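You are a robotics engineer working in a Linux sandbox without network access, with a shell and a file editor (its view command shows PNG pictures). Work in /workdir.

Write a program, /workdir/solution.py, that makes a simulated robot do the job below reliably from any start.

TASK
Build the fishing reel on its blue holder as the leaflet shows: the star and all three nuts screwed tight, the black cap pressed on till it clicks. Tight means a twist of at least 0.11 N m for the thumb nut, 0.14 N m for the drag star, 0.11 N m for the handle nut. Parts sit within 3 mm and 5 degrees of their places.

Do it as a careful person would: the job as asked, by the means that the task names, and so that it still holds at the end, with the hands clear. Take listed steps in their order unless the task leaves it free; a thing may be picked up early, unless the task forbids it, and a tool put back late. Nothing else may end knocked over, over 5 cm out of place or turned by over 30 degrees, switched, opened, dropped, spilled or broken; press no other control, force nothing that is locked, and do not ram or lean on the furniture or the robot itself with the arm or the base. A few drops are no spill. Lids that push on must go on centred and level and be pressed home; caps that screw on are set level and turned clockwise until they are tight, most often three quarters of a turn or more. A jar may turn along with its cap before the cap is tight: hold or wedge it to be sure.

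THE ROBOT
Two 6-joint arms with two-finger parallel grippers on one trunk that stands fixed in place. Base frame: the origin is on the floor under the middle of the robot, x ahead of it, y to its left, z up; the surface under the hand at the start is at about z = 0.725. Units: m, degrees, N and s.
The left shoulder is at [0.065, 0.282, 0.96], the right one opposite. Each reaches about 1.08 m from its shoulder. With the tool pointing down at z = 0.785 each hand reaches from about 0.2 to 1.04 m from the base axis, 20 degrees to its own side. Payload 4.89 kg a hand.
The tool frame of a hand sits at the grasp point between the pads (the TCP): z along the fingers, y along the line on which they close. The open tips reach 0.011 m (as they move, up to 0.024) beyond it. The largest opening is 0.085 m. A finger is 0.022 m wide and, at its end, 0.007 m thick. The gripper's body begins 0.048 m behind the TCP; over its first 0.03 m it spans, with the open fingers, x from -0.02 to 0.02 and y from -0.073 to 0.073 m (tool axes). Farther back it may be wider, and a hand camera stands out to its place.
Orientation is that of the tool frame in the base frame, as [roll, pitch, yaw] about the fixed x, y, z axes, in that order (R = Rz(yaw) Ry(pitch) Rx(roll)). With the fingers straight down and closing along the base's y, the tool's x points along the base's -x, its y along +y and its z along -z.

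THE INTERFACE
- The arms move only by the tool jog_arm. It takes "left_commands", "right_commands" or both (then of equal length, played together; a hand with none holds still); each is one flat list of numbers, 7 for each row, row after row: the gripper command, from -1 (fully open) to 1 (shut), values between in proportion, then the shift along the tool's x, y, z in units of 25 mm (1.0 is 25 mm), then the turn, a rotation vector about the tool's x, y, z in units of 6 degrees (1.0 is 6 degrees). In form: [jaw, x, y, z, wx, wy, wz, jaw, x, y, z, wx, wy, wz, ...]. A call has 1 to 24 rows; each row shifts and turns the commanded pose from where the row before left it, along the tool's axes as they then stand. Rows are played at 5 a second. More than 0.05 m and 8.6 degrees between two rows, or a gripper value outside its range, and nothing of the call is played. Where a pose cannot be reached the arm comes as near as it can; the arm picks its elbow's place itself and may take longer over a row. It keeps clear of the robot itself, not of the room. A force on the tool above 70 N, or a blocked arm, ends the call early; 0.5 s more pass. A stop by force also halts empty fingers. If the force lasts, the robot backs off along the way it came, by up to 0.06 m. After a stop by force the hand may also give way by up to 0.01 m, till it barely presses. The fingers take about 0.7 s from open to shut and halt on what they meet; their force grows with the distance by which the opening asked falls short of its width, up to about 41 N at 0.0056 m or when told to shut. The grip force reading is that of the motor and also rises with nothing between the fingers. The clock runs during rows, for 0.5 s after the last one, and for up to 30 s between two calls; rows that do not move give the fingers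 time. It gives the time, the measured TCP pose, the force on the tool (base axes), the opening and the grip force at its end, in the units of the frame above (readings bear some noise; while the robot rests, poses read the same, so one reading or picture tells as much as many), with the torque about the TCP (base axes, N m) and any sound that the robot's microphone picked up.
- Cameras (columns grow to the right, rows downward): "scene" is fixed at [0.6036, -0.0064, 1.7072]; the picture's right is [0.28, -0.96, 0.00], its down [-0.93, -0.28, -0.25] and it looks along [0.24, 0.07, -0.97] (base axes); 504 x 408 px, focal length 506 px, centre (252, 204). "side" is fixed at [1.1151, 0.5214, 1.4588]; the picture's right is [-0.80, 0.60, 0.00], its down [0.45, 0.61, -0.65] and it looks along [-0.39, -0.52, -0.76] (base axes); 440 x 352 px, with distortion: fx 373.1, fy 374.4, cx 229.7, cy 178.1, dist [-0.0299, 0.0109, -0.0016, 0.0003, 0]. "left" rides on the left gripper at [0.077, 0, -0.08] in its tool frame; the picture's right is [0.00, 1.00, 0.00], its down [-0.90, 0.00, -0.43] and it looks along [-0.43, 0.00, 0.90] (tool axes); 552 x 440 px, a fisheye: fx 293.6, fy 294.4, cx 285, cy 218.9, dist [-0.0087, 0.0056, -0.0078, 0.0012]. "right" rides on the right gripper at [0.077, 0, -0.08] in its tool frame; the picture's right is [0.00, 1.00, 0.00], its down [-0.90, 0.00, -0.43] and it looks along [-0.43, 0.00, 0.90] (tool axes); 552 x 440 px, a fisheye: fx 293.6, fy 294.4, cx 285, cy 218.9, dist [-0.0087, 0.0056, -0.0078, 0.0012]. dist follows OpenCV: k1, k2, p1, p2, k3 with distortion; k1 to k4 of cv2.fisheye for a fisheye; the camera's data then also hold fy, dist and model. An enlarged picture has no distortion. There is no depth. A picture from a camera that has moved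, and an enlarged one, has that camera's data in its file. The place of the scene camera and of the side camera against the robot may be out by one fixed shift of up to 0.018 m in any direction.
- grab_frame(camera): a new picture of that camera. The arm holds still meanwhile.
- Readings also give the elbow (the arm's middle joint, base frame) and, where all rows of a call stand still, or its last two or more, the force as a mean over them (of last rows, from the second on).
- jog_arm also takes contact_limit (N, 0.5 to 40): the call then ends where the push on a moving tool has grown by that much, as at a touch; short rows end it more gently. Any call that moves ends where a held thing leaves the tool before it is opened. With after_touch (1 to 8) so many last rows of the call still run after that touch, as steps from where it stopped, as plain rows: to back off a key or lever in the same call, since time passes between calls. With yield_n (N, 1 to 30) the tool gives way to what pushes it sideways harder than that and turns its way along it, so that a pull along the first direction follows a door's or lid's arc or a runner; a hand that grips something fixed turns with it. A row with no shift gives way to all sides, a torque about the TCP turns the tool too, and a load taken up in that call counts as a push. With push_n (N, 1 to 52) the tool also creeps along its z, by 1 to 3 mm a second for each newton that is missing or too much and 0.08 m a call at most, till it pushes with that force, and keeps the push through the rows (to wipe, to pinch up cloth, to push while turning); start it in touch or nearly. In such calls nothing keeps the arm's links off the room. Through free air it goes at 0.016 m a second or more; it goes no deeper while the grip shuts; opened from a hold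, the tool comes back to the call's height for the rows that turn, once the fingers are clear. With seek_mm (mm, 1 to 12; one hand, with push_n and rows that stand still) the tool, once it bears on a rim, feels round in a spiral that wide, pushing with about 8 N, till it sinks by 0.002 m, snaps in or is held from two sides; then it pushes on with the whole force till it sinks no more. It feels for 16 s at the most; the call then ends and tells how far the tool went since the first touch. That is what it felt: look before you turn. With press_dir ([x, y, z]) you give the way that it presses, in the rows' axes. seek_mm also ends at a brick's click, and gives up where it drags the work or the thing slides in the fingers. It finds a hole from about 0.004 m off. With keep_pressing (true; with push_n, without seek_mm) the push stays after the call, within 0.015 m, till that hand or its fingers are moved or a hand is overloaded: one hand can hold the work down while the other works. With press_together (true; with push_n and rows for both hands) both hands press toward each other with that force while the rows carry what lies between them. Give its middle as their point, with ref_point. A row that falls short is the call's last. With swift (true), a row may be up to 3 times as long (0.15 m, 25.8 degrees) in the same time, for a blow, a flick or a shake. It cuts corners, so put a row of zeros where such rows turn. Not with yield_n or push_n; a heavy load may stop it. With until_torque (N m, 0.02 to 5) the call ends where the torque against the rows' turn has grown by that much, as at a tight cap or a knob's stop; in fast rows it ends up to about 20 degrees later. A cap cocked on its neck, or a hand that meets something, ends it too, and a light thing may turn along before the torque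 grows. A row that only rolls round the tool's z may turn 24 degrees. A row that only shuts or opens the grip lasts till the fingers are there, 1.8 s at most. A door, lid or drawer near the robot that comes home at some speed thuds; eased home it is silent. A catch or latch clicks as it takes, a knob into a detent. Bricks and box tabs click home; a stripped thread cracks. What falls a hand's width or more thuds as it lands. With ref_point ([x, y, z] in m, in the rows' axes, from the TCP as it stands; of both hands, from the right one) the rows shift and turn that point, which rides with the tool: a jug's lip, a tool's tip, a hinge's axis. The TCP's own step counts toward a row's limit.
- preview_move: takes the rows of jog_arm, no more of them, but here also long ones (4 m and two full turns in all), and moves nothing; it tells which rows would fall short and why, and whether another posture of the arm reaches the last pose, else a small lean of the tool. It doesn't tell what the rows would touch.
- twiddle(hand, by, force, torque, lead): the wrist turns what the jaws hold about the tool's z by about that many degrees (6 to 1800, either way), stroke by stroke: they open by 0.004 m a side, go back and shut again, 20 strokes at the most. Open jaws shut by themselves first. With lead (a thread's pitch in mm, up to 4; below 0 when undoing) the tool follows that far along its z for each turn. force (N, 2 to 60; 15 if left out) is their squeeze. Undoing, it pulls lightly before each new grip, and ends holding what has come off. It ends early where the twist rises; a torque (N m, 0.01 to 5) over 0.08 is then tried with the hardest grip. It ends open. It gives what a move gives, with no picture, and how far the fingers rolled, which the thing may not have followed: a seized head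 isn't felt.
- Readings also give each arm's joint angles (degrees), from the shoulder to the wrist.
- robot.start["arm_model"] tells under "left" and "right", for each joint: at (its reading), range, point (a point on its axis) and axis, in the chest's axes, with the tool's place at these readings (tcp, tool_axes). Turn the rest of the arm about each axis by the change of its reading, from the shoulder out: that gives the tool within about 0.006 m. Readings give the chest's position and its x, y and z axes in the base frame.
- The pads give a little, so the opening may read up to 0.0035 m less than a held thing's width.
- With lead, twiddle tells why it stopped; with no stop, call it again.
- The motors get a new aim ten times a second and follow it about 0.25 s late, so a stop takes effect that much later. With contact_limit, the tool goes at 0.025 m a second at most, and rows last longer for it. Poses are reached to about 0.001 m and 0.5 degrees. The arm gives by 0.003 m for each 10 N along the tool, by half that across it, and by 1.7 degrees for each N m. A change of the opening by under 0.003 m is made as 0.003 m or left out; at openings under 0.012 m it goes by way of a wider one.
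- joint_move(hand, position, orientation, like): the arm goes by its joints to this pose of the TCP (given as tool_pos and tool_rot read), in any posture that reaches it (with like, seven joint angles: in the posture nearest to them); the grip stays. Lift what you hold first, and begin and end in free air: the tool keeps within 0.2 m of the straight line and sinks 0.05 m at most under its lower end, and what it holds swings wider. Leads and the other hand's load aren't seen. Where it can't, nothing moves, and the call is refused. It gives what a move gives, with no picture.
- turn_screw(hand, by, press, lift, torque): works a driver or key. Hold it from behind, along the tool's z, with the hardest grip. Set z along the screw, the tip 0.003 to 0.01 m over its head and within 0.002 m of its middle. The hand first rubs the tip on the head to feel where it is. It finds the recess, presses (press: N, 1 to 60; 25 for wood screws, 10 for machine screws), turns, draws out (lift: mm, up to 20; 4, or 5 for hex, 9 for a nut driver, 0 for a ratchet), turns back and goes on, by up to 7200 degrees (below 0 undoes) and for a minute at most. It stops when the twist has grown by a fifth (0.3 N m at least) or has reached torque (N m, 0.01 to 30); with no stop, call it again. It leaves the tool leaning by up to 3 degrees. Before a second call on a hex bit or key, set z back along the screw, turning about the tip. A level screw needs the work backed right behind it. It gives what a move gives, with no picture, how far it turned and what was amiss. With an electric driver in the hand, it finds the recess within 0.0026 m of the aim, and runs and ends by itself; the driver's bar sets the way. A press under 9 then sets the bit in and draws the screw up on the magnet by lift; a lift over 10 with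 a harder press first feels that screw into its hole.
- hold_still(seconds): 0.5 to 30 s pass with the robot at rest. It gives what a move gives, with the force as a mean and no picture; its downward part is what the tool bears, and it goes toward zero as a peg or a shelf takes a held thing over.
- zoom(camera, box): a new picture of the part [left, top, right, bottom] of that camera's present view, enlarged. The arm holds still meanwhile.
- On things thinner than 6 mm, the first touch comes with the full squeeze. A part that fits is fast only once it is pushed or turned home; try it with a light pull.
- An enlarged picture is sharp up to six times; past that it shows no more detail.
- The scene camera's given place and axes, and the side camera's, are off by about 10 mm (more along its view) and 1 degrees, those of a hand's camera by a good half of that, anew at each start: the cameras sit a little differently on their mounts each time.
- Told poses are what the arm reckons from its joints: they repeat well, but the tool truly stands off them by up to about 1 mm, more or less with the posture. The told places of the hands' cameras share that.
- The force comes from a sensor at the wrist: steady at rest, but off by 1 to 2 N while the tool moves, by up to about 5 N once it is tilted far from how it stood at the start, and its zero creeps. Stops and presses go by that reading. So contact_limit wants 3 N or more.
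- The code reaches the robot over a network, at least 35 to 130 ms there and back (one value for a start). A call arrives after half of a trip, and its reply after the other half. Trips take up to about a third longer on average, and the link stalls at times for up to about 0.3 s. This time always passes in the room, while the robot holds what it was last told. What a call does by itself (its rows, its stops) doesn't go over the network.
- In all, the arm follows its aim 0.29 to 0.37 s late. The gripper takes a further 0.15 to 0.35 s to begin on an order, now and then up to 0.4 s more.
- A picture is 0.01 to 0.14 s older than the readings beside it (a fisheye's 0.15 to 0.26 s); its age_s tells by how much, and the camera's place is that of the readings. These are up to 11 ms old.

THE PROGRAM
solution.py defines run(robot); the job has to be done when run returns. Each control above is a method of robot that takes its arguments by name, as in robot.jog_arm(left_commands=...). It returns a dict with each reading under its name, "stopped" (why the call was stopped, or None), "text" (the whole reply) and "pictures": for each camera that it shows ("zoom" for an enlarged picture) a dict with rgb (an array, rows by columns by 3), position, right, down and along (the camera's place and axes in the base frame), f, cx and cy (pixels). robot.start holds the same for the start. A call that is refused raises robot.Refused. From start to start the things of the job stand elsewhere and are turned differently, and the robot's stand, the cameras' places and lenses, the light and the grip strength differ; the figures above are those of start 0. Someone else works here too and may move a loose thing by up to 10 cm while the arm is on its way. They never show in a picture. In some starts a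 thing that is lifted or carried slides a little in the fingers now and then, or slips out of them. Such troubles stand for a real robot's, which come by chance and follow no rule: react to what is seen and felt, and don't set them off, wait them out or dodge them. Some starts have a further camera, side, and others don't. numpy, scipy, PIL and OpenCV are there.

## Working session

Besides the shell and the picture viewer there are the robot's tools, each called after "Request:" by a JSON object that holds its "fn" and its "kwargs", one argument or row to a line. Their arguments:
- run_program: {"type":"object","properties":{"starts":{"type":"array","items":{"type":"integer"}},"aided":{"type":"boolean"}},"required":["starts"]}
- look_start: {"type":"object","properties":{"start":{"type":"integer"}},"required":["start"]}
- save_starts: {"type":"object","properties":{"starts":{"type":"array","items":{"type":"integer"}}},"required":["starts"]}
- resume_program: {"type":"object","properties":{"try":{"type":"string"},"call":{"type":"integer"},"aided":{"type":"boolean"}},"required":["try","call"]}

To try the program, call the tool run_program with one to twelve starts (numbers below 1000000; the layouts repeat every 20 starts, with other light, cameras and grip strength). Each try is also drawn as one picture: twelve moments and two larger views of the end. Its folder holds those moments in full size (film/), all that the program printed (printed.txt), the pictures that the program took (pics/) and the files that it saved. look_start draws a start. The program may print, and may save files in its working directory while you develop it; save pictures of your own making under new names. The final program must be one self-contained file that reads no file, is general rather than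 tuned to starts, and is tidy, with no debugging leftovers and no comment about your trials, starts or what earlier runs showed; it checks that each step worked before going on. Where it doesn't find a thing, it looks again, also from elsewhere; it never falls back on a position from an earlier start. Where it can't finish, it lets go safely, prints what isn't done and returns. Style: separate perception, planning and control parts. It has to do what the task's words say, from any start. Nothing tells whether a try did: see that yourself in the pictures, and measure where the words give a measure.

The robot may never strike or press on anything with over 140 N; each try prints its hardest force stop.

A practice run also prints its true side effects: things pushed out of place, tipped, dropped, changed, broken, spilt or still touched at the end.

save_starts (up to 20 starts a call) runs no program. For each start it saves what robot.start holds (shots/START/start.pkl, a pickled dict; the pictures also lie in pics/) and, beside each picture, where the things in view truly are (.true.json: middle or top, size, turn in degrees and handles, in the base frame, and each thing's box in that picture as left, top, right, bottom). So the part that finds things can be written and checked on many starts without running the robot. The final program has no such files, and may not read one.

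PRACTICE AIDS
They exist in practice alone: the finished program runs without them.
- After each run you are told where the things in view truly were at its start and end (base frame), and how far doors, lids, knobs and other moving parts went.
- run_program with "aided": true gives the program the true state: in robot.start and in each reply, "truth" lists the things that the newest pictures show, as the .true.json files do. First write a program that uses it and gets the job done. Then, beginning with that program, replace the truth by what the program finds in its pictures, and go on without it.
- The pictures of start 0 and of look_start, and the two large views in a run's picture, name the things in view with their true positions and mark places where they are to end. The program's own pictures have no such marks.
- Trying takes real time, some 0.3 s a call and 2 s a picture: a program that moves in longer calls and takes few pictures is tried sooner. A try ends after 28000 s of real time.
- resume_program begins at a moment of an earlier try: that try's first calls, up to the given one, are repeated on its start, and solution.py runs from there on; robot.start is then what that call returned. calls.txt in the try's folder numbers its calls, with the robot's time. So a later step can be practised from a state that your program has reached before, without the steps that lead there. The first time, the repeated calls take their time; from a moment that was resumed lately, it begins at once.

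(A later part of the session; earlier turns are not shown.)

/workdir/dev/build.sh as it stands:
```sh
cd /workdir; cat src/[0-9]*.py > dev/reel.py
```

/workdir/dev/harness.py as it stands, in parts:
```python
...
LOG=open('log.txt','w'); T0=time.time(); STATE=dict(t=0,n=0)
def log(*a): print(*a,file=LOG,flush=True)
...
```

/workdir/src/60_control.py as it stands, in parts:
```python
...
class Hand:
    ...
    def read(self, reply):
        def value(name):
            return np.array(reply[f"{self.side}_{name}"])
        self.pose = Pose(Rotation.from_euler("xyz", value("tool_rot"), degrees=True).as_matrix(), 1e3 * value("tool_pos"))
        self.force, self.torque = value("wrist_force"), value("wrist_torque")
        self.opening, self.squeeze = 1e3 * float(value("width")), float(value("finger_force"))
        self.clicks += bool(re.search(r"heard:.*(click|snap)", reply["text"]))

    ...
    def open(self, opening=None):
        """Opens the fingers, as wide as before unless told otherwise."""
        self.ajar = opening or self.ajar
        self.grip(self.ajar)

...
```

```bash
cd /workdir/dev; cat harness.py; cat exp7.py; cat mkdev.py; wc -l ../src/*.py
```

```text
# logging proxy and hooks for practice runs
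import sys,time,pickle,os,traceback; sys.path.insert(0,'/workdir/dev')
import reel, numpy as np, cv2
from reel import *
import vis
np.set_printoptions(suppress=True,precision=2,linewidth=200)
LOG=open('log.txt','w'); T0=time.time(); STATE=dict(t=0,n=0)
def log(*a): print(*a,file=LOG,flush=True)
class Proxy:
    def __init__(s,robot): s.r=robot; s.start=robot.start; s.Refused=robot.Refused; s.truth=None
    def __getattr__(s,name):
        def call(**k):
            if time.time()-T0>STATE.get('limit',9000): raise RuntimeError('time limit')
            t=time.time(); r=getattr(s.r,name)(**k); STATE['n']+=1; STATE['t']=r.get('time',STATE['t'])
            if r.get('truth'): STATE['truth']=s.truth=r['truth']
            if name=='zoom' and k['camera']!='scene' and not r.get('truth'): STATE['truth']=None
            if name in('zoom','grab_frame'): log(f"{STATE['n']:4d} {name} {k.get('camera')}"); return r
            side=k.get('hand') or ('left' if 'left_commands' in k else 'right'); rows=k.get(side+'_commands',[])
            opt={a:(np.round(b,3).tolist() if not isinstance(b,str) else b) for a,b in k.items() if not a.endswith('commands') and a not in('ref_point','press_dir')}
            extra=[l[:150] for l in r['text'].split('\n') if l and not l.startswith(('left','right','time','chest'))]
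            g=lambda n:np.array(r[f'{side}_{n}'])
            log(f"{STATE['n']:4d} t{r['time']:.0f} +{time.time()-t:.0f}s {side[0]} {name[:3]}{len(rows)//7} p{(g('tool_pos')*1e3).round(1).tolist()} r{g('tool_rot').tolist()} F{g('wrist_force').tolist()} T{g('wrist_torque').tolist()} w{g('width')*1e3:.1f} g{g('finger_force'):.0f}".replace(', ',' '),opt or '',*extra)
            return r
        return call
_look=reel.Hand.look
def look(s,*a,**k):
    v=_look(s,*a,**k); v.n=STATE['n']; v.side=s.side; v.tool=v.camera@s.mount.inverse(); v.width=s.opening; save(v); return v
reel.Hand.look=look
def save(v):
    os.makedirs('v',exist_ok=True)
    pickle.dump(dict(png=cv2.imencode('.png',v.rgb)[1],f=v.f,centre=v.centre,camera=(v.camera.R,v.camera.p),tool=(v.tool.R,v.tool.p) if hasattr(v,'tool') else None,width=getattr(v,'width',None),side=getattr(v,'side','scene'),truth=STATE.get('truth')),open(f'v/{v.n:04d}.pk','wb'))
KIND={id(s):k for k,s in SHAPES.items()}; KIND[id(HOLDER)]='holder'
def against(kind,b):
    T=[(T,t) for k,T,t in vis.truth(STATE.get('truth')) if k==kind]
    if not T: return ''
    T,t=min(T,key=lambda a:np.linalg.norm(a[0].p-b.pose.p)); return f" ERR {b.pose.p-T.p} {wrap(b.pose.yaw-T.yaw,PERIODS.get(kind,360)):.1f}"
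_track=reel.track
def track(views,body,others,*a,**k):
    t=time.process_time(); s,b=_track(views,body,others,*a,**k); kind=KIND.get(id(body.shape),'?')
    log(f'     track {kind} views{[v.n for v in views]} s={s:.2f} at {b.pose.p} yaw {b.pose.yaw:.1f} tilt {b.pose.tilt:.1f} moved {b.pose.p-body.pose.p} {angle_between(b.pose,body.pose):.1f} cpu {time.process_time()-t:.1f}'+against(kind,b))
    os.makedirs('o',exist_ok=True)
    for v in views[-2:]: cv2.imwrite(f'o/{v.n:04d}_{kind.replace(" ","_")}.jpg',vis.draw(v,[b],others,text=''))
    with open('fits.pk','ab') as f: pickle.dump((kind,[v.n for v in views],s,b.pose.R,b.pose.p,[(KIND.get(id(o.shape)),o.pose.R,o.pose.p) for o in others]),f)
    return s,b
reel.track=track
def say(*a,**k):
    print(f"[{STATE['n']} t{STATE['t']:.0f} {time.time()-T0:.0f}s]",*a,flush=True); log('##',*a)
reel.print=say
def guarded(f,robot):
    try: f(Proxy(robot))
    except Exception as e: print("CRASH",repr(e),traceback.format_exc()[-400:] if "time limit" not in str(e) else ""); traceback.print_exc(file=LOG)
    LOG.flush(); print(' '*2500)

def wrapm(cls,name,fmt,loud=False):
    f=getattr(cls,name)
    def g(*a,**k):
        r=f(*a,**k); (say if loud else log)('##' if not loud else '',name,fmt(r,*a,**k)); return r
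    setattr(cls,name,g)
_scan=Overhead.scan
def scan(s,*a):
    v=_scan(s,*a); v.n=STATE['n']; save(v); return v
Overhead.scan=scan
def dump(J,tag):
    B=J.bench; P=lambda p:(p.kind,p.body.pose.R,p.body.pose.p)
    pickle.dump(dict(board=(B.board.pose.R,B.board.pose.p),holder=P(B.holder),loose=[P(p) for p in B.loose],fitted=[P(p) for p in B.fitted],pegs=[b.pose.p for b in B.pegs],ground=cv2.imencode('.png',np.uint16(B.ground.heights*10))[1],
        backdrop=B.backdrop and dict(png=cv2.imencode('.jpg',B.backdrop.rgb,[1,95])[1],f=B.backdrop.f,centre=B.backdrop.centre,camera=(B.backdrop.camera.R,B.backdrop.camera.p),valid=cv2.imencode('.png',B.backdrop.valid)[1]) if tag.endswith(('_0','end','first')) else None,sought=J.sought.kind,
        mounts={k:(h.mount.R,h.mount.p) for k,h in J.hands.items()},cam=(J.overhead.camera.R,J.overhead.camera.p),lens={k:dict(h.lens,rgb=h.lens['rgb'][...,:0]) for k,h in J.hands.items()}),open(f'state_{tag}.pk','wb'))
def restore(robot,f):
    d=pickle.load(open(f,'rb')); st=pickle.load(open('/workdir/shots/6/start.pkl','rb')); robot.start=dict(robot.start,pictures=dict(st['pictures'],**d['lens']))
    robot.start.update({k:v for k,v in robot.hold_still(seconds=0.5).items() if k!='pictures'})
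    J=Job(robot); B=J.bench=Bench(Pose(*d['board'])); mk=lambda k,R,p:Part(k,Body(SHAPES.get(k,HOLDER),Pose(R,p)))
    B.holder=J.sought=mk(*d['holder']); B.loose=[mk(*a) for a in d['loose']]; B.fitted=[mk(*a) for a in d['fitted']]; B.pegs=[Body(PEG,placed(*p)) for p in d['pegs']]; B.ground=Relief(np.float32(cv2.imdecode(d['ground'],-1))/10)
    for k,h in J.hands.items(): h.mount=Pose(*d['mounts'][k]); h.asked=h.ajar=h.opening
    b=d.get('backdrop')
    if not b:
        import glob; b=pickle.load(open(sorted(glob.glob(os.path.dirname(f)+'/state_*_0.pk'))[0],'rb')).get('backdrop')
    if b: B.backdrop=View(cv2.imdecode(b['png'],1),b['f'],b['centre'],Pose(*b['camera']),valid=cv2.imdecode(b['valid'],-1))
    J.overhead.camera=Pose(*d['cam']); return J
_do=Job.do
def do(J,number,step):
    log('## DO',number,step.kind,'call',STATE['n'],f'real {time.time()-T0:.0f}'); dump(J,f"{STATE['n']:04d}_{number}"); return _do(J,number,step)
Job.do=do
wrapm(Job,'take',lambda r,J,h,p,c:f"{p.kind} {h.side} lean {180-c.grasp.tilt:.0f} cost {c.cost:.1f} grasp err {J.load.grasp.p-c.grasp.p} {angle_between(J.load.grasp,c.grasp):.1f}")
wrapm(Job,'descend',lambda r,J,st,g:f"{st.kind} {r} at {J.load.part.body.pose.p-g.p} hand {(J.load.hand.pose.p-(g@J.load.grasp).p)}")
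wrapm(Hand,'feel_round',lambda r,h,*a:f"{r}",True)
wrapm(Hand,'stroke',lambda r,h,c,sp,tw,sn:f"{r} span {sp:.0f} snug {sn}");wrapm(Hand,"twist",lambda r,h:f"{r:.3f}")
wrapm(Bench,'survey',lambda r,B,v:f"{[(p.kind,*np.round(p.body.pose.p).tolist(),round(p.body.pose.tilt)) for p in B.loose]} missing {B.missing()}")
_cg=Job.check_grasp
def cg(J,*a):
    g=J.load.grasp; _cg(J,*a); d=g.inverse()@J.load.grasp; n=J.load.grasp.inverse().p-g.inverse().p
    if np.linalg.norm(n)>1.5 or angle_between(g,J.load.grasp)>2.5: say('SLID',J.load.part.kind,n,Rotation.from_matrix(d.R).as_rotvec(degrees=True))
Job.check_grasp=cg

_fa=reel.fit_anyhow
def fa(views,kind,foot,others,span):
    t=time.process_time(); s,b=_fa(views,kind,foot,others,span)
    say(f'anyhow {kind} views{[v.n for v in views]} s={s:.2f} foot {foot.round()} at {b.middle.round()} tilt {b.pose.tilt:.0f} cpu {time.process_time()-t:.0f}')
    os.makedirs('o',exist_ok=True)
    for v in views[-2:]: cv2.imwrite(f'o/{v.n:04d}_any_{kind.replace(" ","_")}.jpg',vis.draw(v,[b],others,text=''))
    with open('anyhow.pk','ab') as f: pickle.dump((kind,[v.n for v in views],foot,span,s,b.pose.R,b.pose.p,[(KIND.get(id(o.shape)),o.pose.R,o.pose.p) for o in others]),f)
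    return s,b
reel.fit_anyhow=fa
KIND[id(NEST)]='nest'; KIND[id(BOARD)]='board'
_sd=Job.set_down
def sd(J,goal):
    L=J.load; say(f'set_down {L.part.kind} {L.hand.side} lean {180-(L.origin@L.grasp).tilt:.0f}>{180-(goal@L.grasp).tilt:.0f} tilt {L.origin.tilt:.0f}>{goal.tilt:.0f} at {goal.p.round()}'); return _sd(J,goal)
Job.set_down=sd
_se=Job.search
def se(J,step,near):
    dump(J,f"{STATE['n']:04d}_search"); n=len(J.bench.loose); _se(J,step,near); say('searched; missing',J.bench.missing())
Job.search=se
wrapm(Bench,'forget_strays',lambda r,B,s:f"missing {B.missing()}",True)
import fcntl,ctypes,gc
def locked(f):
    def g(*a,**k):
        with open('/tmp/survey.lock','w') as L:
            fcntl.flock(L,fcntl.LOCK_EX); r=f(*a,**k); gc.collect(); ctypes.CDLL('libc.so.6').malloc_trim(0); return r
    return g
Bench.survey=locked(Bench.survey)
from harness import *
import resource
def main(robot):
    STATE['limit']=9000; J=Job(robot); J.build(); dump(J,'end'); say('END fitted',len(J.bench.fitted),'rss',resource.getrusage(0).ru_maxrss//1024)
def run(robot): guarded(main,robot)
# solution.py = reel.py + inlined logging harness + an experiment file
import sys,re,os
os.system('sh /workdir/dev/build.sh'); D='/workdir/dev/'
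v=open(D+'vis.py').read(); pick=lambda a,b:v[v.index(a):v.index(b)]
h=open(D+'harness.py').read().replace("; sys.path.insert(0,'/workdir/dev')",'').replace('import reel, numpy as np, cv2','').replace('from reel import *\nimport vis\n','').replace('vis.truth(','truth(').replace('vis.draw(','draw(')
g='''
class _G:
    def __getattr__(s,k): return globals()[k]
    def __setattr__(s,k,v): globals()[k]=v
reel=_G()
'''
e=open(D+sys.argv[1]).read().replace('from harness import *','')
open('/workdir/solution.py','w').write(open(D+'reel.py').read()+g+pick('NAME=','def load')+pick('def truth','def sheet')+h+e)
    94 ../src/00_head.py
   206 ../src/10_solids.py
    97 ../src/20_shapes.py
   108 ../src/25_steps.py
   175 ../src/30_fit.py
    33 ../src/35_track.py
    72 ../src/37_anyhow.py
   158 ../src/40_survey.py
   131 ../src/45_bench.py
   424 ../src/50_plan.py
   235 ../src/60_control.py
   418 ../src/70_job.py
  2151 total
```

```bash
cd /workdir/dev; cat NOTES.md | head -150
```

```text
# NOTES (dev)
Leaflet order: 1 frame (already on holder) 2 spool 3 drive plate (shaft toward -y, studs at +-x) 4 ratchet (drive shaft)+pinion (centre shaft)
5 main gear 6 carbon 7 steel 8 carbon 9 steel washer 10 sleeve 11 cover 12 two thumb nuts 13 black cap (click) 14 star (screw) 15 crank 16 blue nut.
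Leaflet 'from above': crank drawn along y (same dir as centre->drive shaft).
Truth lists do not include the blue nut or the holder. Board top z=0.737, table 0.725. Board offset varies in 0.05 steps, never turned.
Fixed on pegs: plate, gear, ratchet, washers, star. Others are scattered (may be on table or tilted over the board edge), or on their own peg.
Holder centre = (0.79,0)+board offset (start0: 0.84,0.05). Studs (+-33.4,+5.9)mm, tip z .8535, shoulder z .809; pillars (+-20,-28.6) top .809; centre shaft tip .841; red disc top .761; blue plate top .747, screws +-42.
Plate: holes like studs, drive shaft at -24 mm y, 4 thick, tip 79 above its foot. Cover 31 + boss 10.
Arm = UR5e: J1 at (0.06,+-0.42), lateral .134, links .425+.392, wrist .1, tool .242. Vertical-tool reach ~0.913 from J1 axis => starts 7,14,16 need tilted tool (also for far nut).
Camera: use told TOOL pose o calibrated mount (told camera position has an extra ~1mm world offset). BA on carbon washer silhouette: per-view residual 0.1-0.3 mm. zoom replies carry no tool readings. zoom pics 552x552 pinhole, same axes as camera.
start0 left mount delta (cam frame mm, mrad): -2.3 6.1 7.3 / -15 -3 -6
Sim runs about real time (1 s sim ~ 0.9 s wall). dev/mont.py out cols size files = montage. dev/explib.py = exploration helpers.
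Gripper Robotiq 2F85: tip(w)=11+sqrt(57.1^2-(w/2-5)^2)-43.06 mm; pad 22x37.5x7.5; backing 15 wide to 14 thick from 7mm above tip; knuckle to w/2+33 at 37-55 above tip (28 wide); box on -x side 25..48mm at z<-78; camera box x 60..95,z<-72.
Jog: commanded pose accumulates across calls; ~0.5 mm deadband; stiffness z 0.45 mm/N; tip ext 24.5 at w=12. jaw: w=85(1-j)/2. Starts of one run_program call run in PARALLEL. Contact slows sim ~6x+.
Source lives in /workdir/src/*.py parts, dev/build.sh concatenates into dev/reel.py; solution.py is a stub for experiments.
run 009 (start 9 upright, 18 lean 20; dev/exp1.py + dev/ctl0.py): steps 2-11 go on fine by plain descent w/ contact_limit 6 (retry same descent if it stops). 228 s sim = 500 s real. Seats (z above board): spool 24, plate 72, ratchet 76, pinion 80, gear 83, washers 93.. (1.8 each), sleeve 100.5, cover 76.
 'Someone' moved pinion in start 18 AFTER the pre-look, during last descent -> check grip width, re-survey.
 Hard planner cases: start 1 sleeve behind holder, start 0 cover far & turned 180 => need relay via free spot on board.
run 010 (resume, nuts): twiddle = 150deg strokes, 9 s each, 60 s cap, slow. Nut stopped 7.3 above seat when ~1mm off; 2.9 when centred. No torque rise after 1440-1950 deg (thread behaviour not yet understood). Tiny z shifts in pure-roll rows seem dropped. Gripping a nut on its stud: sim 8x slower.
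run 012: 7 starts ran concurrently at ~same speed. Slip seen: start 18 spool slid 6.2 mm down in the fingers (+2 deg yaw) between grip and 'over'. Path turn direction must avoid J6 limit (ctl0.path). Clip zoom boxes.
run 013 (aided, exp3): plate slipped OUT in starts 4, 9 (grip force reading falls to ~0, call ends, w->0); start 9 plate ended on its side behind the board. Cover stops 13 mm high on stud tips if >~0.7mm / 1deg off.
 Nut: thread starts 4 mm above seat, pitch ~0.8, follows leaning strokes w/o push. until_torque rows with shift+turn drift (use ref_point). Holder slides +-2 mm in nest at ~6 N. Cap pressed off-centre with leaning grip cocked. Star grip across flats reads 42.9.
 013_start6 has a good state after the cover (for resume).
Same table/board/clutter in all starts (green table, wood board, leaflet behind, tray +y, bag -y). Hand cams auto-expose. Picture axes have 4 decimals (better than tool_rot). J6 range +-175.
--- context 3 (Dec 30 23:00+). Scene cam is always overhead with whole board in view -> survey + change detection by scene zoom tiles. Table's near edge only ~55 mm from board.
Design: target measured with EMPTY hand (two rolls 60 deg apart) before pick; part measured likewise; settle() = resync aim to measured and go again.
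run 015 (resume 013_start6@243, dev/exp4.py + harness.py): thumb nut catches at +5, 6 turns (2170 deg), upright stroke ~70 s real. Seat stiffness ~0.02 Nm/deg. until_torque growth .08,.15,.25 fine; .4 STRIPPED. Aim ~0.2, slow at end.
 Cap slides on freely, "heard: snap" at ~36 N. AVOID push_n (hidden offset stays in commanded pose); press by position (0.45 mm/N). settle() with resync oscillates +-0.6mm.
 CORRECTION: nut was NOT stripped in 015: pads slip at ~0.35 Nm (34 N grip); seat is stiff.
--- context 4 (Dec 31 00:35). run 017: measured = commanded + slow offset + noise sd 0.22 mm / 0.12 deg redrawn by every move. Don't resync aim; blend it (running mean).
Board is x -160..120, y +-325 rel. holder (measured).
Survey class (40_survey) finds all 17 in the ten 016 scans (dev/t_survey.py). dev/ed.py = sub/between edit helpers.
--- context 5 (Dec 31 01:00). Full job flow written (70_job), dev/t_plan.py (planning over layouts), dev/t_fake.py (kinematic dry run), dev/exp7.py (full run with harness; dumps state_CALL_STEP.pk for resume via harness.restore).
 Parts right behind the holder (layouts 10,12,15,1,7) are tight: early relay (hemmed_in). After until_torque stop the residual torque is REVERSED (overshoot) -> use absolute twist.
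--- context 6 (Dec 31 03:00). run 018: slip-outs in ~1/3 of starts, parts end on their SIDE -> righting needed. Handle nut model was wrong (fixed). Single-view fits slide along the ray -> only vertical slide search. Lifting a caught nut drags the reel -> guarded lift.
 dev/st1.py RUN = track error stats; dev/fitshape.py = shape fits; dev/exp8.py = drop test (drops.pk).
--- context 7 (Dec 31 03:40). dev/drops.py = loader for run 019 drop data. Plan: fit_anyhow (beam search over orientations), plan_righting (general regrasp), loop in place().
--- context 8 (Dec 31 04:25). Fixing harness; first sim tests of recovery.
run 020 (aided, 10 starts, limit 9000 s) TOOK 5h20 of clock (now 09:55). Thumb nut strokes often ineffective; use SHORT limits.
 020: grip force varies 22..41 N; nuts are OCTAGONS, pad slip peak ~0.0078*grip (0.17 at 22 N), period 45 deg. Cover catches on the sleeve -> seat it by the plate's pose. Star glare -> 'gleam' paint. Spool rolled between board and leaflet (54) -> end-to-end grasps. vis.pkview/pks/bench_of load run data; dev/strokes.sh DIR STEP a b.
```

```bash
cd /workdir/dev
python3 - <<'E'
s=open('harness.py').read()
s=s.replace("def log(*a): print(*a,file=LOG,flush=True)","import builtins; P_=builtins.print\ndef log(*a): P_(*a,file=LOG,flush=True)")
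s=s.replace('''    print(f"[{STATE''','''    P_(f"[{STATE''').replace('as e: print("CRASH"','as e: P_("CRASH"').replace("print(' '*2500)","P_(' '*2500)")
open('harness.py','w').write(s)
E
grep -n "print" harness.py; cat ../src/00_head.py ../src/25_steps.py ../src/60_control.py
```

```text
6:np.set_printoptions(suppress=True,precision=2,linewidth=200)
8:import builtins; P_=builtins.print
49:reel.print=say
52:    except Exception as e: P_("CRASH",repr(e),traceback.format_exc()[-400:] if "time limit" not in str(e) else ""); traceback.print_exc(file=LOG)
"""Builds the fishing reel on its holder, in the order of the leaflet.

Lengths are millimetres, forces newtons and angles degrees; only the classes
Hand and Overhead deal in the robot's units.  The file runs from geometry and
the shapes of the parts through perception, planning and control to the job.
"""
import re
from contextlib import suppress
from dataclasses import dataclass, field, replace
from functools import cached_property, lru_cache
from itertools import islice, product, takewhile

import cv2
import numpy as np
from scipy.optimize import least_squares, linprog
from scipy.spatial import ConvexHull
from scipy.spatial.transform import Rotation

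# ----------------------------------------------------------------------------
# Geometry
# ----------------------------------------------------------------------------

UP = np.array([0.0, 0.0, 1.0])


class Trouble(Exception):
    """A step did not work."""


def turn(axis, degrees):
    """Rotation matrix about an axis."""
    axis = np.asarray(axis, float)
    return Rotation.from_rotvec(axis / np.linalg.norm(axis) * np.radians(degrees)).as_matrix()


def wrap(degrees, period=360.0):
    return (degrees + period / 2) % period - period / 2


def unit(v):
    return v / np.maximum(np.linalg.norm(v, axis=-1, keepdims=True), 1e-12)


class Pose:
    """A rigid placement: the columns of R are its axes, p is its origin."""

    def __init__(self, R=None, p=(0.0, 0.0, 0.0)):
        self.R = np.eye(3) if R is None else np.array(R, float)
        self.p = np.array(p, float)

    def __matmul__(self, other):
        return Pose(self.R @ other.R, self.R @ other.p + self.p)

    def __call__(self, points):
        return np.asarray(points, float) @ self.R.T + self.p

    def inverse(self):
        return Pose(self.R.T, -self.R.T @ self.p)

    def shifted(self, by):
        return Pose(self.R, self.p + np.asarray(by, float))

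    def raised(self, by):
        return self.shifted((0.0, 0.0, by))

    def swung(self, centre, degrees, axis=UP):
        """This pose turned about a line through a point."""
        R = turn(axis, degrees)
        return Pose(R @ self.R, R @ (self.p - centre) + centre)

    def toward(self, other, share):
        step = Rotation.from_matrix(self.R.T @ other.R).as_rotvec()
        return Pose(self.R @ Rotation.from_rotvec(share * step).as_matrix(), self.p + share * (other.p - self.p))

    @property
    def yaw(self):
        return np.degrees(np.arctan2(self.R[1, 0], self.R[0, 0]))

    @property
    def tilt(self):
        return np.degrees(np.arccos(np.clip(self.R[2, 2], -1, 1)))


def placed(x=0.0, y=0.0, z=0.0, yaw=0.0):
    return Pose(turn(UP, yaw), (x, y, z))


def tool_axes(heading, lean):
    """Fingers down and leaning by `lean` toward `heading`; the camera is on the other side."""
    return turn(UP, 180.0 + heading) @ turn((0, 1, 0), lean) @ turn((1, 0, 0), 180.0)


def angle_between(a, b):
    return np.degrees(Rotation.from_matrix(a.R.T @ b.R).magnitude())


@dataclass(frozen=True)
class Site:
    """Where a part is held: across a wall from `low` to `top`, at any heading or at the given ones.

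    Coming from above, the finger tips go down to the height `tips`.
    """
    width: float
    low: float
    top: float
    tips: float = 0.0
    at: tuple = CENTRE
    headings: tuple = tuple(range(-180, 180, 5))
    cost: float = 0.0
    frame: Pose = Pose()


SITES = {
    "spool": [Site(55.0, 0.0, 46.0, 30.0)],
    "plate": [Site(9.5, 14.0, 61.0, 36.0, DRIVE)],
    "ratchet": [Site(25.6, 0.0, 7.0, -2.5)],
    "pinion": [Site(12.8, 0.0, 15.0, 2.5)],
    "gear": [Site(33.6, 0.0, 10.0)],
    "carbon washer": [Site(30.0, 0.0, 1.8, -5.0)],
    "steel washer": [Site(30.0, 0.0, 1.8, -5.0)],
    "sleeve": [Site(16.0, 0.0, 20.5, 5.0)],
    "cover": [Site(18.0, 30.0, 41.0, 31.8)],
    "thumb nut": [Site(15.8, 0.0, 13.0, 2.5)],
    "cap": [Site(24.0, 0.0, 13.5, 6.0)],
    "star": [Site(50.0, 0.0, 8.6, headings=tuple(range(-180, 180, 60)))],
    "crank": [Site(18.0, 0.0, 8.0, 0.8, headings=(*range(-100, -79, 5), *range(80, 101, 5)))]
             + [Site(18.0, 6.5, 24.4, 10.0, (0.0, y), cost=1.0) for y in (-42.0, 42.0)],
    "handle nut": [Site(16.0, 0.0, 13.7, 2.5)],
}
TURNING_SITES = {kind: replace(SITES[kind][0], tips=tips) for kind, tips in (("thumb nut", 6.5), ("star", 2.0), ("handle nut", 6.0))}
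# Further sites for a part that has fallen over: the body of the cover, the faces of the plate, and the ends of a round part.
SPARE_SITES = {
    "cover": [Site(80.0, 0.0, 30.0, headings=(45, 90, 135, 225, 270, 315), cost=1.0)],
    "plate": [Site(4.0, 16.0, 40.0, headings=(0, 180), cost=1.0, frame=placed(z=2.0, yaw=yaw) @ Pose(turn((1, 0, 0), -90)))
              for yaw in range(-135, 136, 45)],
    **{kind: [Site(SHAPES[kind].height, -7.0, 7.0, headings=(0, 180), cost=1.0, frame=SIDEWAYS.raised(SHAPES[kind].height / 2))]
       for kind in ("spool", "ratchet", "pinion", "gear", "sleeve", "thumb nut", "cap", "handle nut")},
}

# The turn about its axis after which a part looks the same; the others are round.
PERIODS = {"plate": 360.0, "cover": 360.0, "crank": 180.0, "star": 60.0}
# The parts that are the same either way up.
REVERSIBLE = {"ratchet", "pinion", "gear", "carbon washer", "steel washer", "sleeve", "thumb nut", "star"}


@dataclass(frozen=True)
class Step:
    """One part of the leaflet: its place on the holder, and the part whose shaft takes it.

    `entry` is the height of its foot where the close fit begins.  A part with a `twist` (N m) is
    screwed at least that tight and one with a `push` (N) is pressed on; until then it rests `proud` of its seat.
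    """
    kind: str
    at: tuple
    seat: float
    entry: float
    onto: str
    proud: float = 0.0
    twist: float = 0.0
    push: float = 0.0

    @property
    def drop(self):
        """How far the part may slide down its shaft by itself."""
        return min(10.0, self.entry - self.seat - 5.0)


LEAFLET = [
    Step("spool", CENTRE, 24.0, 105.0, "holder"),
    Step("plate", CENTRE, 72.0, 116.0, "holder"),
    Step("ratchet", DRIVE, 76.0, 135.0, "plate"),
    Step("pinion", CENTRE, 80.0, 105.0, "holder"),
    Step("gear", DRIVE, 83.0, 135.0, "plate"),
    Step("carbon washer", DRIVE, 93.0, 135.0, "plate"),
    Step("steel washer", DRIVE, 94.8, 135.0, "plate"),
    Step("carbon washer", DRIVE, 96.6, 135.0, "plate"),
    Step("steel washer", DRIVE, 98.4, 135.0, "plate"),
    Step("sleeve", DRIVE, 100.2, 135.0, "plate"),
    Step("cover", CENTRE, 76.0, 95.0, "plate"),
    Step("thumb nut", STUDS[0], 106.0, 116.0, "holder", 5.0, twist=0.11),
    Step("thumb nut", STUDS[1], 106.0, 116.0, "holder", 5.0, twist=0.11),
    Step("cap", CENTRE, 106.0, 117.0, "cover", 2.0, push=55.0),
    Step("star", DRIVE, 122.0, 135.0, "plate", 4.5, twist=0.14),
    Step("crank", DRIVE, 131.7, 151.0, "plate"),
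    Step("handle nut", DRIVE, 140.3, 151.0, "plate", 5.0, twist=0.11),
]

# How high the board's pegs hold some of the parts.
PERCHES = {"plate": 10.0, "ratchet": 5.0, "gear": 5.0, "carbon washer": 8.0, "steel washer": 8.0, "star": 4.0}

# Logarithms of red over green, of blue over green and of green, each against the board's wood.
PAINTS = {
    "wood": (0.0, 0.0, 0.0), "table": (-0.35, 0.21, 0.0), "grey": (-0.15, 0.35, -0.1), "black": (-0.15, 0.35, -1.0),
    "brass": (0.05, -0.45, -0.3), "gleam": (-0.17, -0.08, 0.45), "braid": (-0.35, -0.9, 0.0), "red": (0.8, 0.35, -1.3),
    "blue": (-0.7, 1.0, -0.9),
}
STEEL, DARK, BRASS = {"grey": 1.0, "black": 0.6}, {"black": 1.0, "grey": 0.6}, {"brass": 1.0, "gleam": 1.0, "braid": 0.6}
COLOURS = {
    "spool": {**BRASS, "braid": 1.0}, "plate": {**STEEL, "brass": 0.6}, "ratchet": DARK, "pinion": BRASS, "gear": BRASS,
    "carbon washer": DARK, "steel washer": STEEL, "sleeve": STEEL, "cover": {"red": 1.0}, "thumb nut": STEEL, "cap": DARK,
    "star": BRASS, "crank": {"grey": 1.0, "black": 1.0}, "handle nut": {"blue": 1.0, "black": 0.3},
}


# ----------------------------------------------------------------------------
# Control
# ----------------------------------------------------------------------------

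GIVE = 0.45          # how far the arm gives for each newton
SNUG = 0.08          # the twist (N m) that tells of a nut meeting its seat


class Lost(Trouble):
    """A part is not where it was thought to be."""


def picture_axes(picture):
    u, _, vt = np.linalg.svd(np.array([picture["right"], picture["down"], picture["along"]]).T)
    return u @ vt


def view_of(picture, camera, hand=()):
    return View(picture["rgb"], picture["f"], (picture["cx"], picture["cy"]), camera, hand)


def enlarge(robot, camera, pixels, size):
    """An enlarged picture of the square around some pixels."""
    middle = (pixels.min(0) + pixels.max(0)) / 2
    half = min(max(np.ptp(pixels, axis=0).max() / 2, size[0] / 12), min(size) / 2)
    middle = np.clip(middle, half, np.subtract(size, half))
    return robot.zoom(camera=camera, box=[int(v) for v in (*(middle - half), *(middle + half))])["pictures"]["zoom"]


class Hand:
    """One arm with its gripper and its camera.  `aim` is the pose that the arm was last sent to."""

    def __init__(self, robot, side):
        self.robot, self.side = robot, side
        self.lens = robot.start["pictures"][side]
        self.mount = CAMERA_MOUNT
        self.asked = self.ajar = 85.0
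        self.held = None
        self.clicks = 0
        self.read(robot.start)
        self.aim, self.still = self.pose, True

    def read(self, reply):
        def value(name):
            return np.array(reply[f"{self.side}_{name}"])
        self.pose = Pose(Rotation.from_euler("xyz", value("tool_rot"), degrees=True).as_matrix(), 1e3 * value("tool_pos"))
        self.force, self.torque = value("wrist_force"), value("wrist_torque")
        self.opening, self.squeeze = 1e3 * float(value("width")), float(value("finger_force"))
        self.clicks += bool(re.search(r"heard:.*(click|snap)", reply["text"]))

    def jog(self, poses, about, **options):
        rows, point = [], np.zeros(3) if about is None else about
        for a, b in zip([self.aim, *poses], poses):
            step = a.inverse() @ b
            rows += [1 - 2 * self.asked / 85, *(step(point) - point) / 25,
                     *Rotation.from_matrix(step.R).as_rotvec(degrees=True) / 6]
        if about is not None:
            options["ref_point"] = (about / 1e3).tolist()
        try:
            reply = self.robot.jog_arm(**{f"{self.side}_commands": [float(v) for v in rows]}, **options)
        except self.robot.Refused as refusal:
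            raise Trouble(f"a move was refused: {refusal}") from refusal
        self.read(reply)
        self.still = np.abs(rows[-6:]).max() < 1e-3 and not reply["stopped"]
        return reply["stopped"]

    def play(self, poses, about=None, **options):
        """Moves through poses, one a row; tells whether a limit among the options ended that early."""
        for first in range(0, len(poses), 24):
            stopped = self.jog(poses[first:first + 24], about, **options)
            self.aim = poses[first:first + 24][-1]
            astray = (np.linalg.norm(self.pose.p - self.aim.p) > 10 + GIVE * np.linalg.norm(self.force)
                      or angle_between(self.pose, self.aim) > 4)
            if stopped or astray:
                self.aim = self.pose
            self.check_hold()
            if stopped and "asked" in stopped:
                return True
            if stopped or astray:
                raise Trouble(f"the {self.side} arm did not get there: {stopped or 'out of reach'}")
        return False

    def holds(self):
        return self.squeeze > 12 and abs(self.opening - self.held) < 4

    def check_hold(self):
        if self.held is not None and not self.holds():
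            self.jog([self.aim] * 3, None)
            if self.opening < 2.5:
                self.held = None
                raise Lost("nothing is between the fingers")
            if not self.holds():
                self.held = self.opening
                raise Trouble("the part has shifted in the fingers")

    def rest(self):
        if not self.still:
            self.play([self.aim])

    def move(self, goal, step=45.0, **options):
        return self.play(line(self.side, self.aim, goal, step), **options)

    def travel(self, goal, skin, relief):
        self.aim = self.pose
        self.play(route(self.side, self.aim, goal, skin, relief, self.held is not None))

    def settle(self, goal):
        """Comes down on a pose in free air, and corrects the aim by the mean of the readings on the way."""
        self.rest()
        for count, above in enumerate((6.0, 3.0, 0.0), 1):
            self.aim = self.aim.toward(self.pose, 1 / count)
            self.play(line(self.side, self.aim, goal.raised(above), 30.0) + [goal.raised(above)])

    def lower(self, z, limit):
        """Goes straight down to a height; tells whether it met something on the way."""
        return self.move(self.aim.raised(z - self.aim.p[2]), 5.0, contact_limit=limit)

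    def feel_round(self, centre, force):
        """Bears down lightly and rubs round in a growing spiral; tells whether the tool sank."""
        start, height = self.aim.raised(-GIVE * force), self.pose.p[2]
        radii = 0.7 * np.sqrt(np.arange(1, 17))
        poses = [start.swung(centre, 0.9 * r * np.sin(1.9 * i)).shifted((r * np.cos(4.8 * r), r * np.sin(4.8 * r), 0.0))
                 for i, r in enumerate(radii)]
        for first in range(0, len(poses), 4):
            self.play(poses[first:first + 4])
            sank = self.pose.p[2] < height - 1.5
            if sank:
                break
        self.relax()
        return sank

    def relax(self):
        """Stops bearing down."""
        self.play([self.aim.raised(self.pose.p[2] - self.aim.p[2])] * 2)

    def swing(self, centre, degrees, pace, **options):
        """Turns anticlockwise about an upright line by `pace` a row at most; tells whether a limit ended that."""
        start, upright = self.aim, self.aim.tilt > 179
        count = int(abs(degrees) / (pace if upright else min(pace, 8.0))) + 1
        angles = degrees * np.arange(1, count + 1) / count
        if upright:
            return self.play([start @ placed(yaw=-angle) for angle in angles], **options)
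        return self.play([start.swung(centre, angle) for angle in angles], start.inverse()(centre), **options)

    def twist(self):
        """The mean anticlockwise torque on the hand at rest."""
        readings = []
        for _ in range(3):
            self.play([self.aim])
            readings.append(self.torque[2])
        return np.mean(readings)

    def stroke(self, centre, span, pace, limit, snug):
        """Turns what is held clockwise, slowly once it is snug; tells whether the torque has reached a limit."""
        while span > 5:
            start = self.aim
            if not snug:
                snug = self.swing(centre, -span, pace, until_torque=SNUG)
            elif self.swing(centre, -min(span, 58.0), 2.5, until_torque=round(max(0.05, limit - self.torque[2]), 3)):
                return True
            else:
                snug = False
            span -= (start.yaw - self.aim.yaw + 10) % 360 - 10
        return False

    def press(self, force):
        """Pushes down in steps until something clicks or the force is reached."""
        zero, clicks, start = self.force[2], self.clicks, self.aim
        for _ in range(8):
            missing = force - (self.force[2] - zero)
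            if self.clicks > clicks or missing < 4:
                break
            self.move(self.aim.raised(-GIVE * min(missing, 12.0)), 3.0)
        self.move(start.raised(3.0), 8.0)

    def grip(self, opening):
        self.held, self.asked = None, min(opening, 85.0)
        self.play([self.aim])

    def open(self, opening=None):
        """Opens the fingers, as wide as before unless told otherwise."""
        self.ajar = opening or self.ajar
        self.grip(self.ajar)

    def shut_on(self, width):
        self.grip(0.0)
        self.held = width
        self.check_hold()

    def skin(self):
        return hand_skin(round(max(self.opening, self.asked)), round(self.opening))

    def look(self, points, margin):
        """An enlarged view of some points."""
        self.rest()
        local = (self.pose @ self.mount).inverse()(points + margin * FACES[:, None][::3])
        angles = np.arccos(unit(local)[..., 2:]) * unit(local[..., :2])
        pixels = (self.lens["cx"], self.lens["cy"]) + self.lens["f"] * angles.reshape(-1, 2)
        picture = enlarge(self.robot, self.side, pixels, self.lens["rgb"].shape[1::-1])
        tool = Pose(picture_axes(picture) @ CAMERA_MOUNT.R.T, self.pose.p)
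        return view_of(picture, tool @ self.mount, [fingers_in_view(tool, self.opening)])


class Overhead:
    """The fixed camera above the table."""
    SHARPNESS = 2.1      # pixels to the millimetre in a scan

    def __init__(self, robot):
        self.robot = robot
        picture = robot.start["pictures"]["scene"]
        self.camera = Pose(picture_axes(picture), 1e3 * np.array(picture["position"]))

    def glance(self):
        return view_of(self.robot.grab_frame(camera="scene")["pictures"]["scene"], self.camera)

    def scan(self, low, high):
        """A sharp view straight down on the table between two corners, put together from enlarged ones."""
        whole, down = self.glance(), Pose([[0, 1, 0], [1, 0, 0], [0, 0, -1]], self.camera.p)
        canvas = np.zeros((*np.int32(self.SHARPNESS * (high - low)), 3), np.uint8)
        scan = View(canvas, self.SHARPNESS * (down.p[2] - BOARD_Z), self.SHARPNESS * (down.p[:2] - low)[::-1], down)
        rough, _ = whole.laid_on(scan)
        size, side = whole.valid.shape[::-1], whole.valid.shape[1] // 4
        wanted, valid = scan.laid_on(whole)[1], np.zeros(canvas.shape[:2], bool)
        while wanted.any():
            top = np.argmax(wanted.any(1))
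            left = np.argmax(wanted[top:top + side - 6].any(0))
            wanted[top:top + side - 6, left:left + side - 6] = False
            tile = enlarge(self.robot, "scene", np.array([(left, top), (left + side, top + side)]) - 3, size)
            rgb, inside = view_of(tile, self.camera).laid_on(scan)
            if inside.any():
                canvas[inside] = np.clip(rgb[inside] * (rough[inside].mean(0) / rgb[inside].mean(0)), 0, 255)
                valid |= inside
        return View(canvas, scan.f, scan.centre, down, valid=np.uint8(valid))
```

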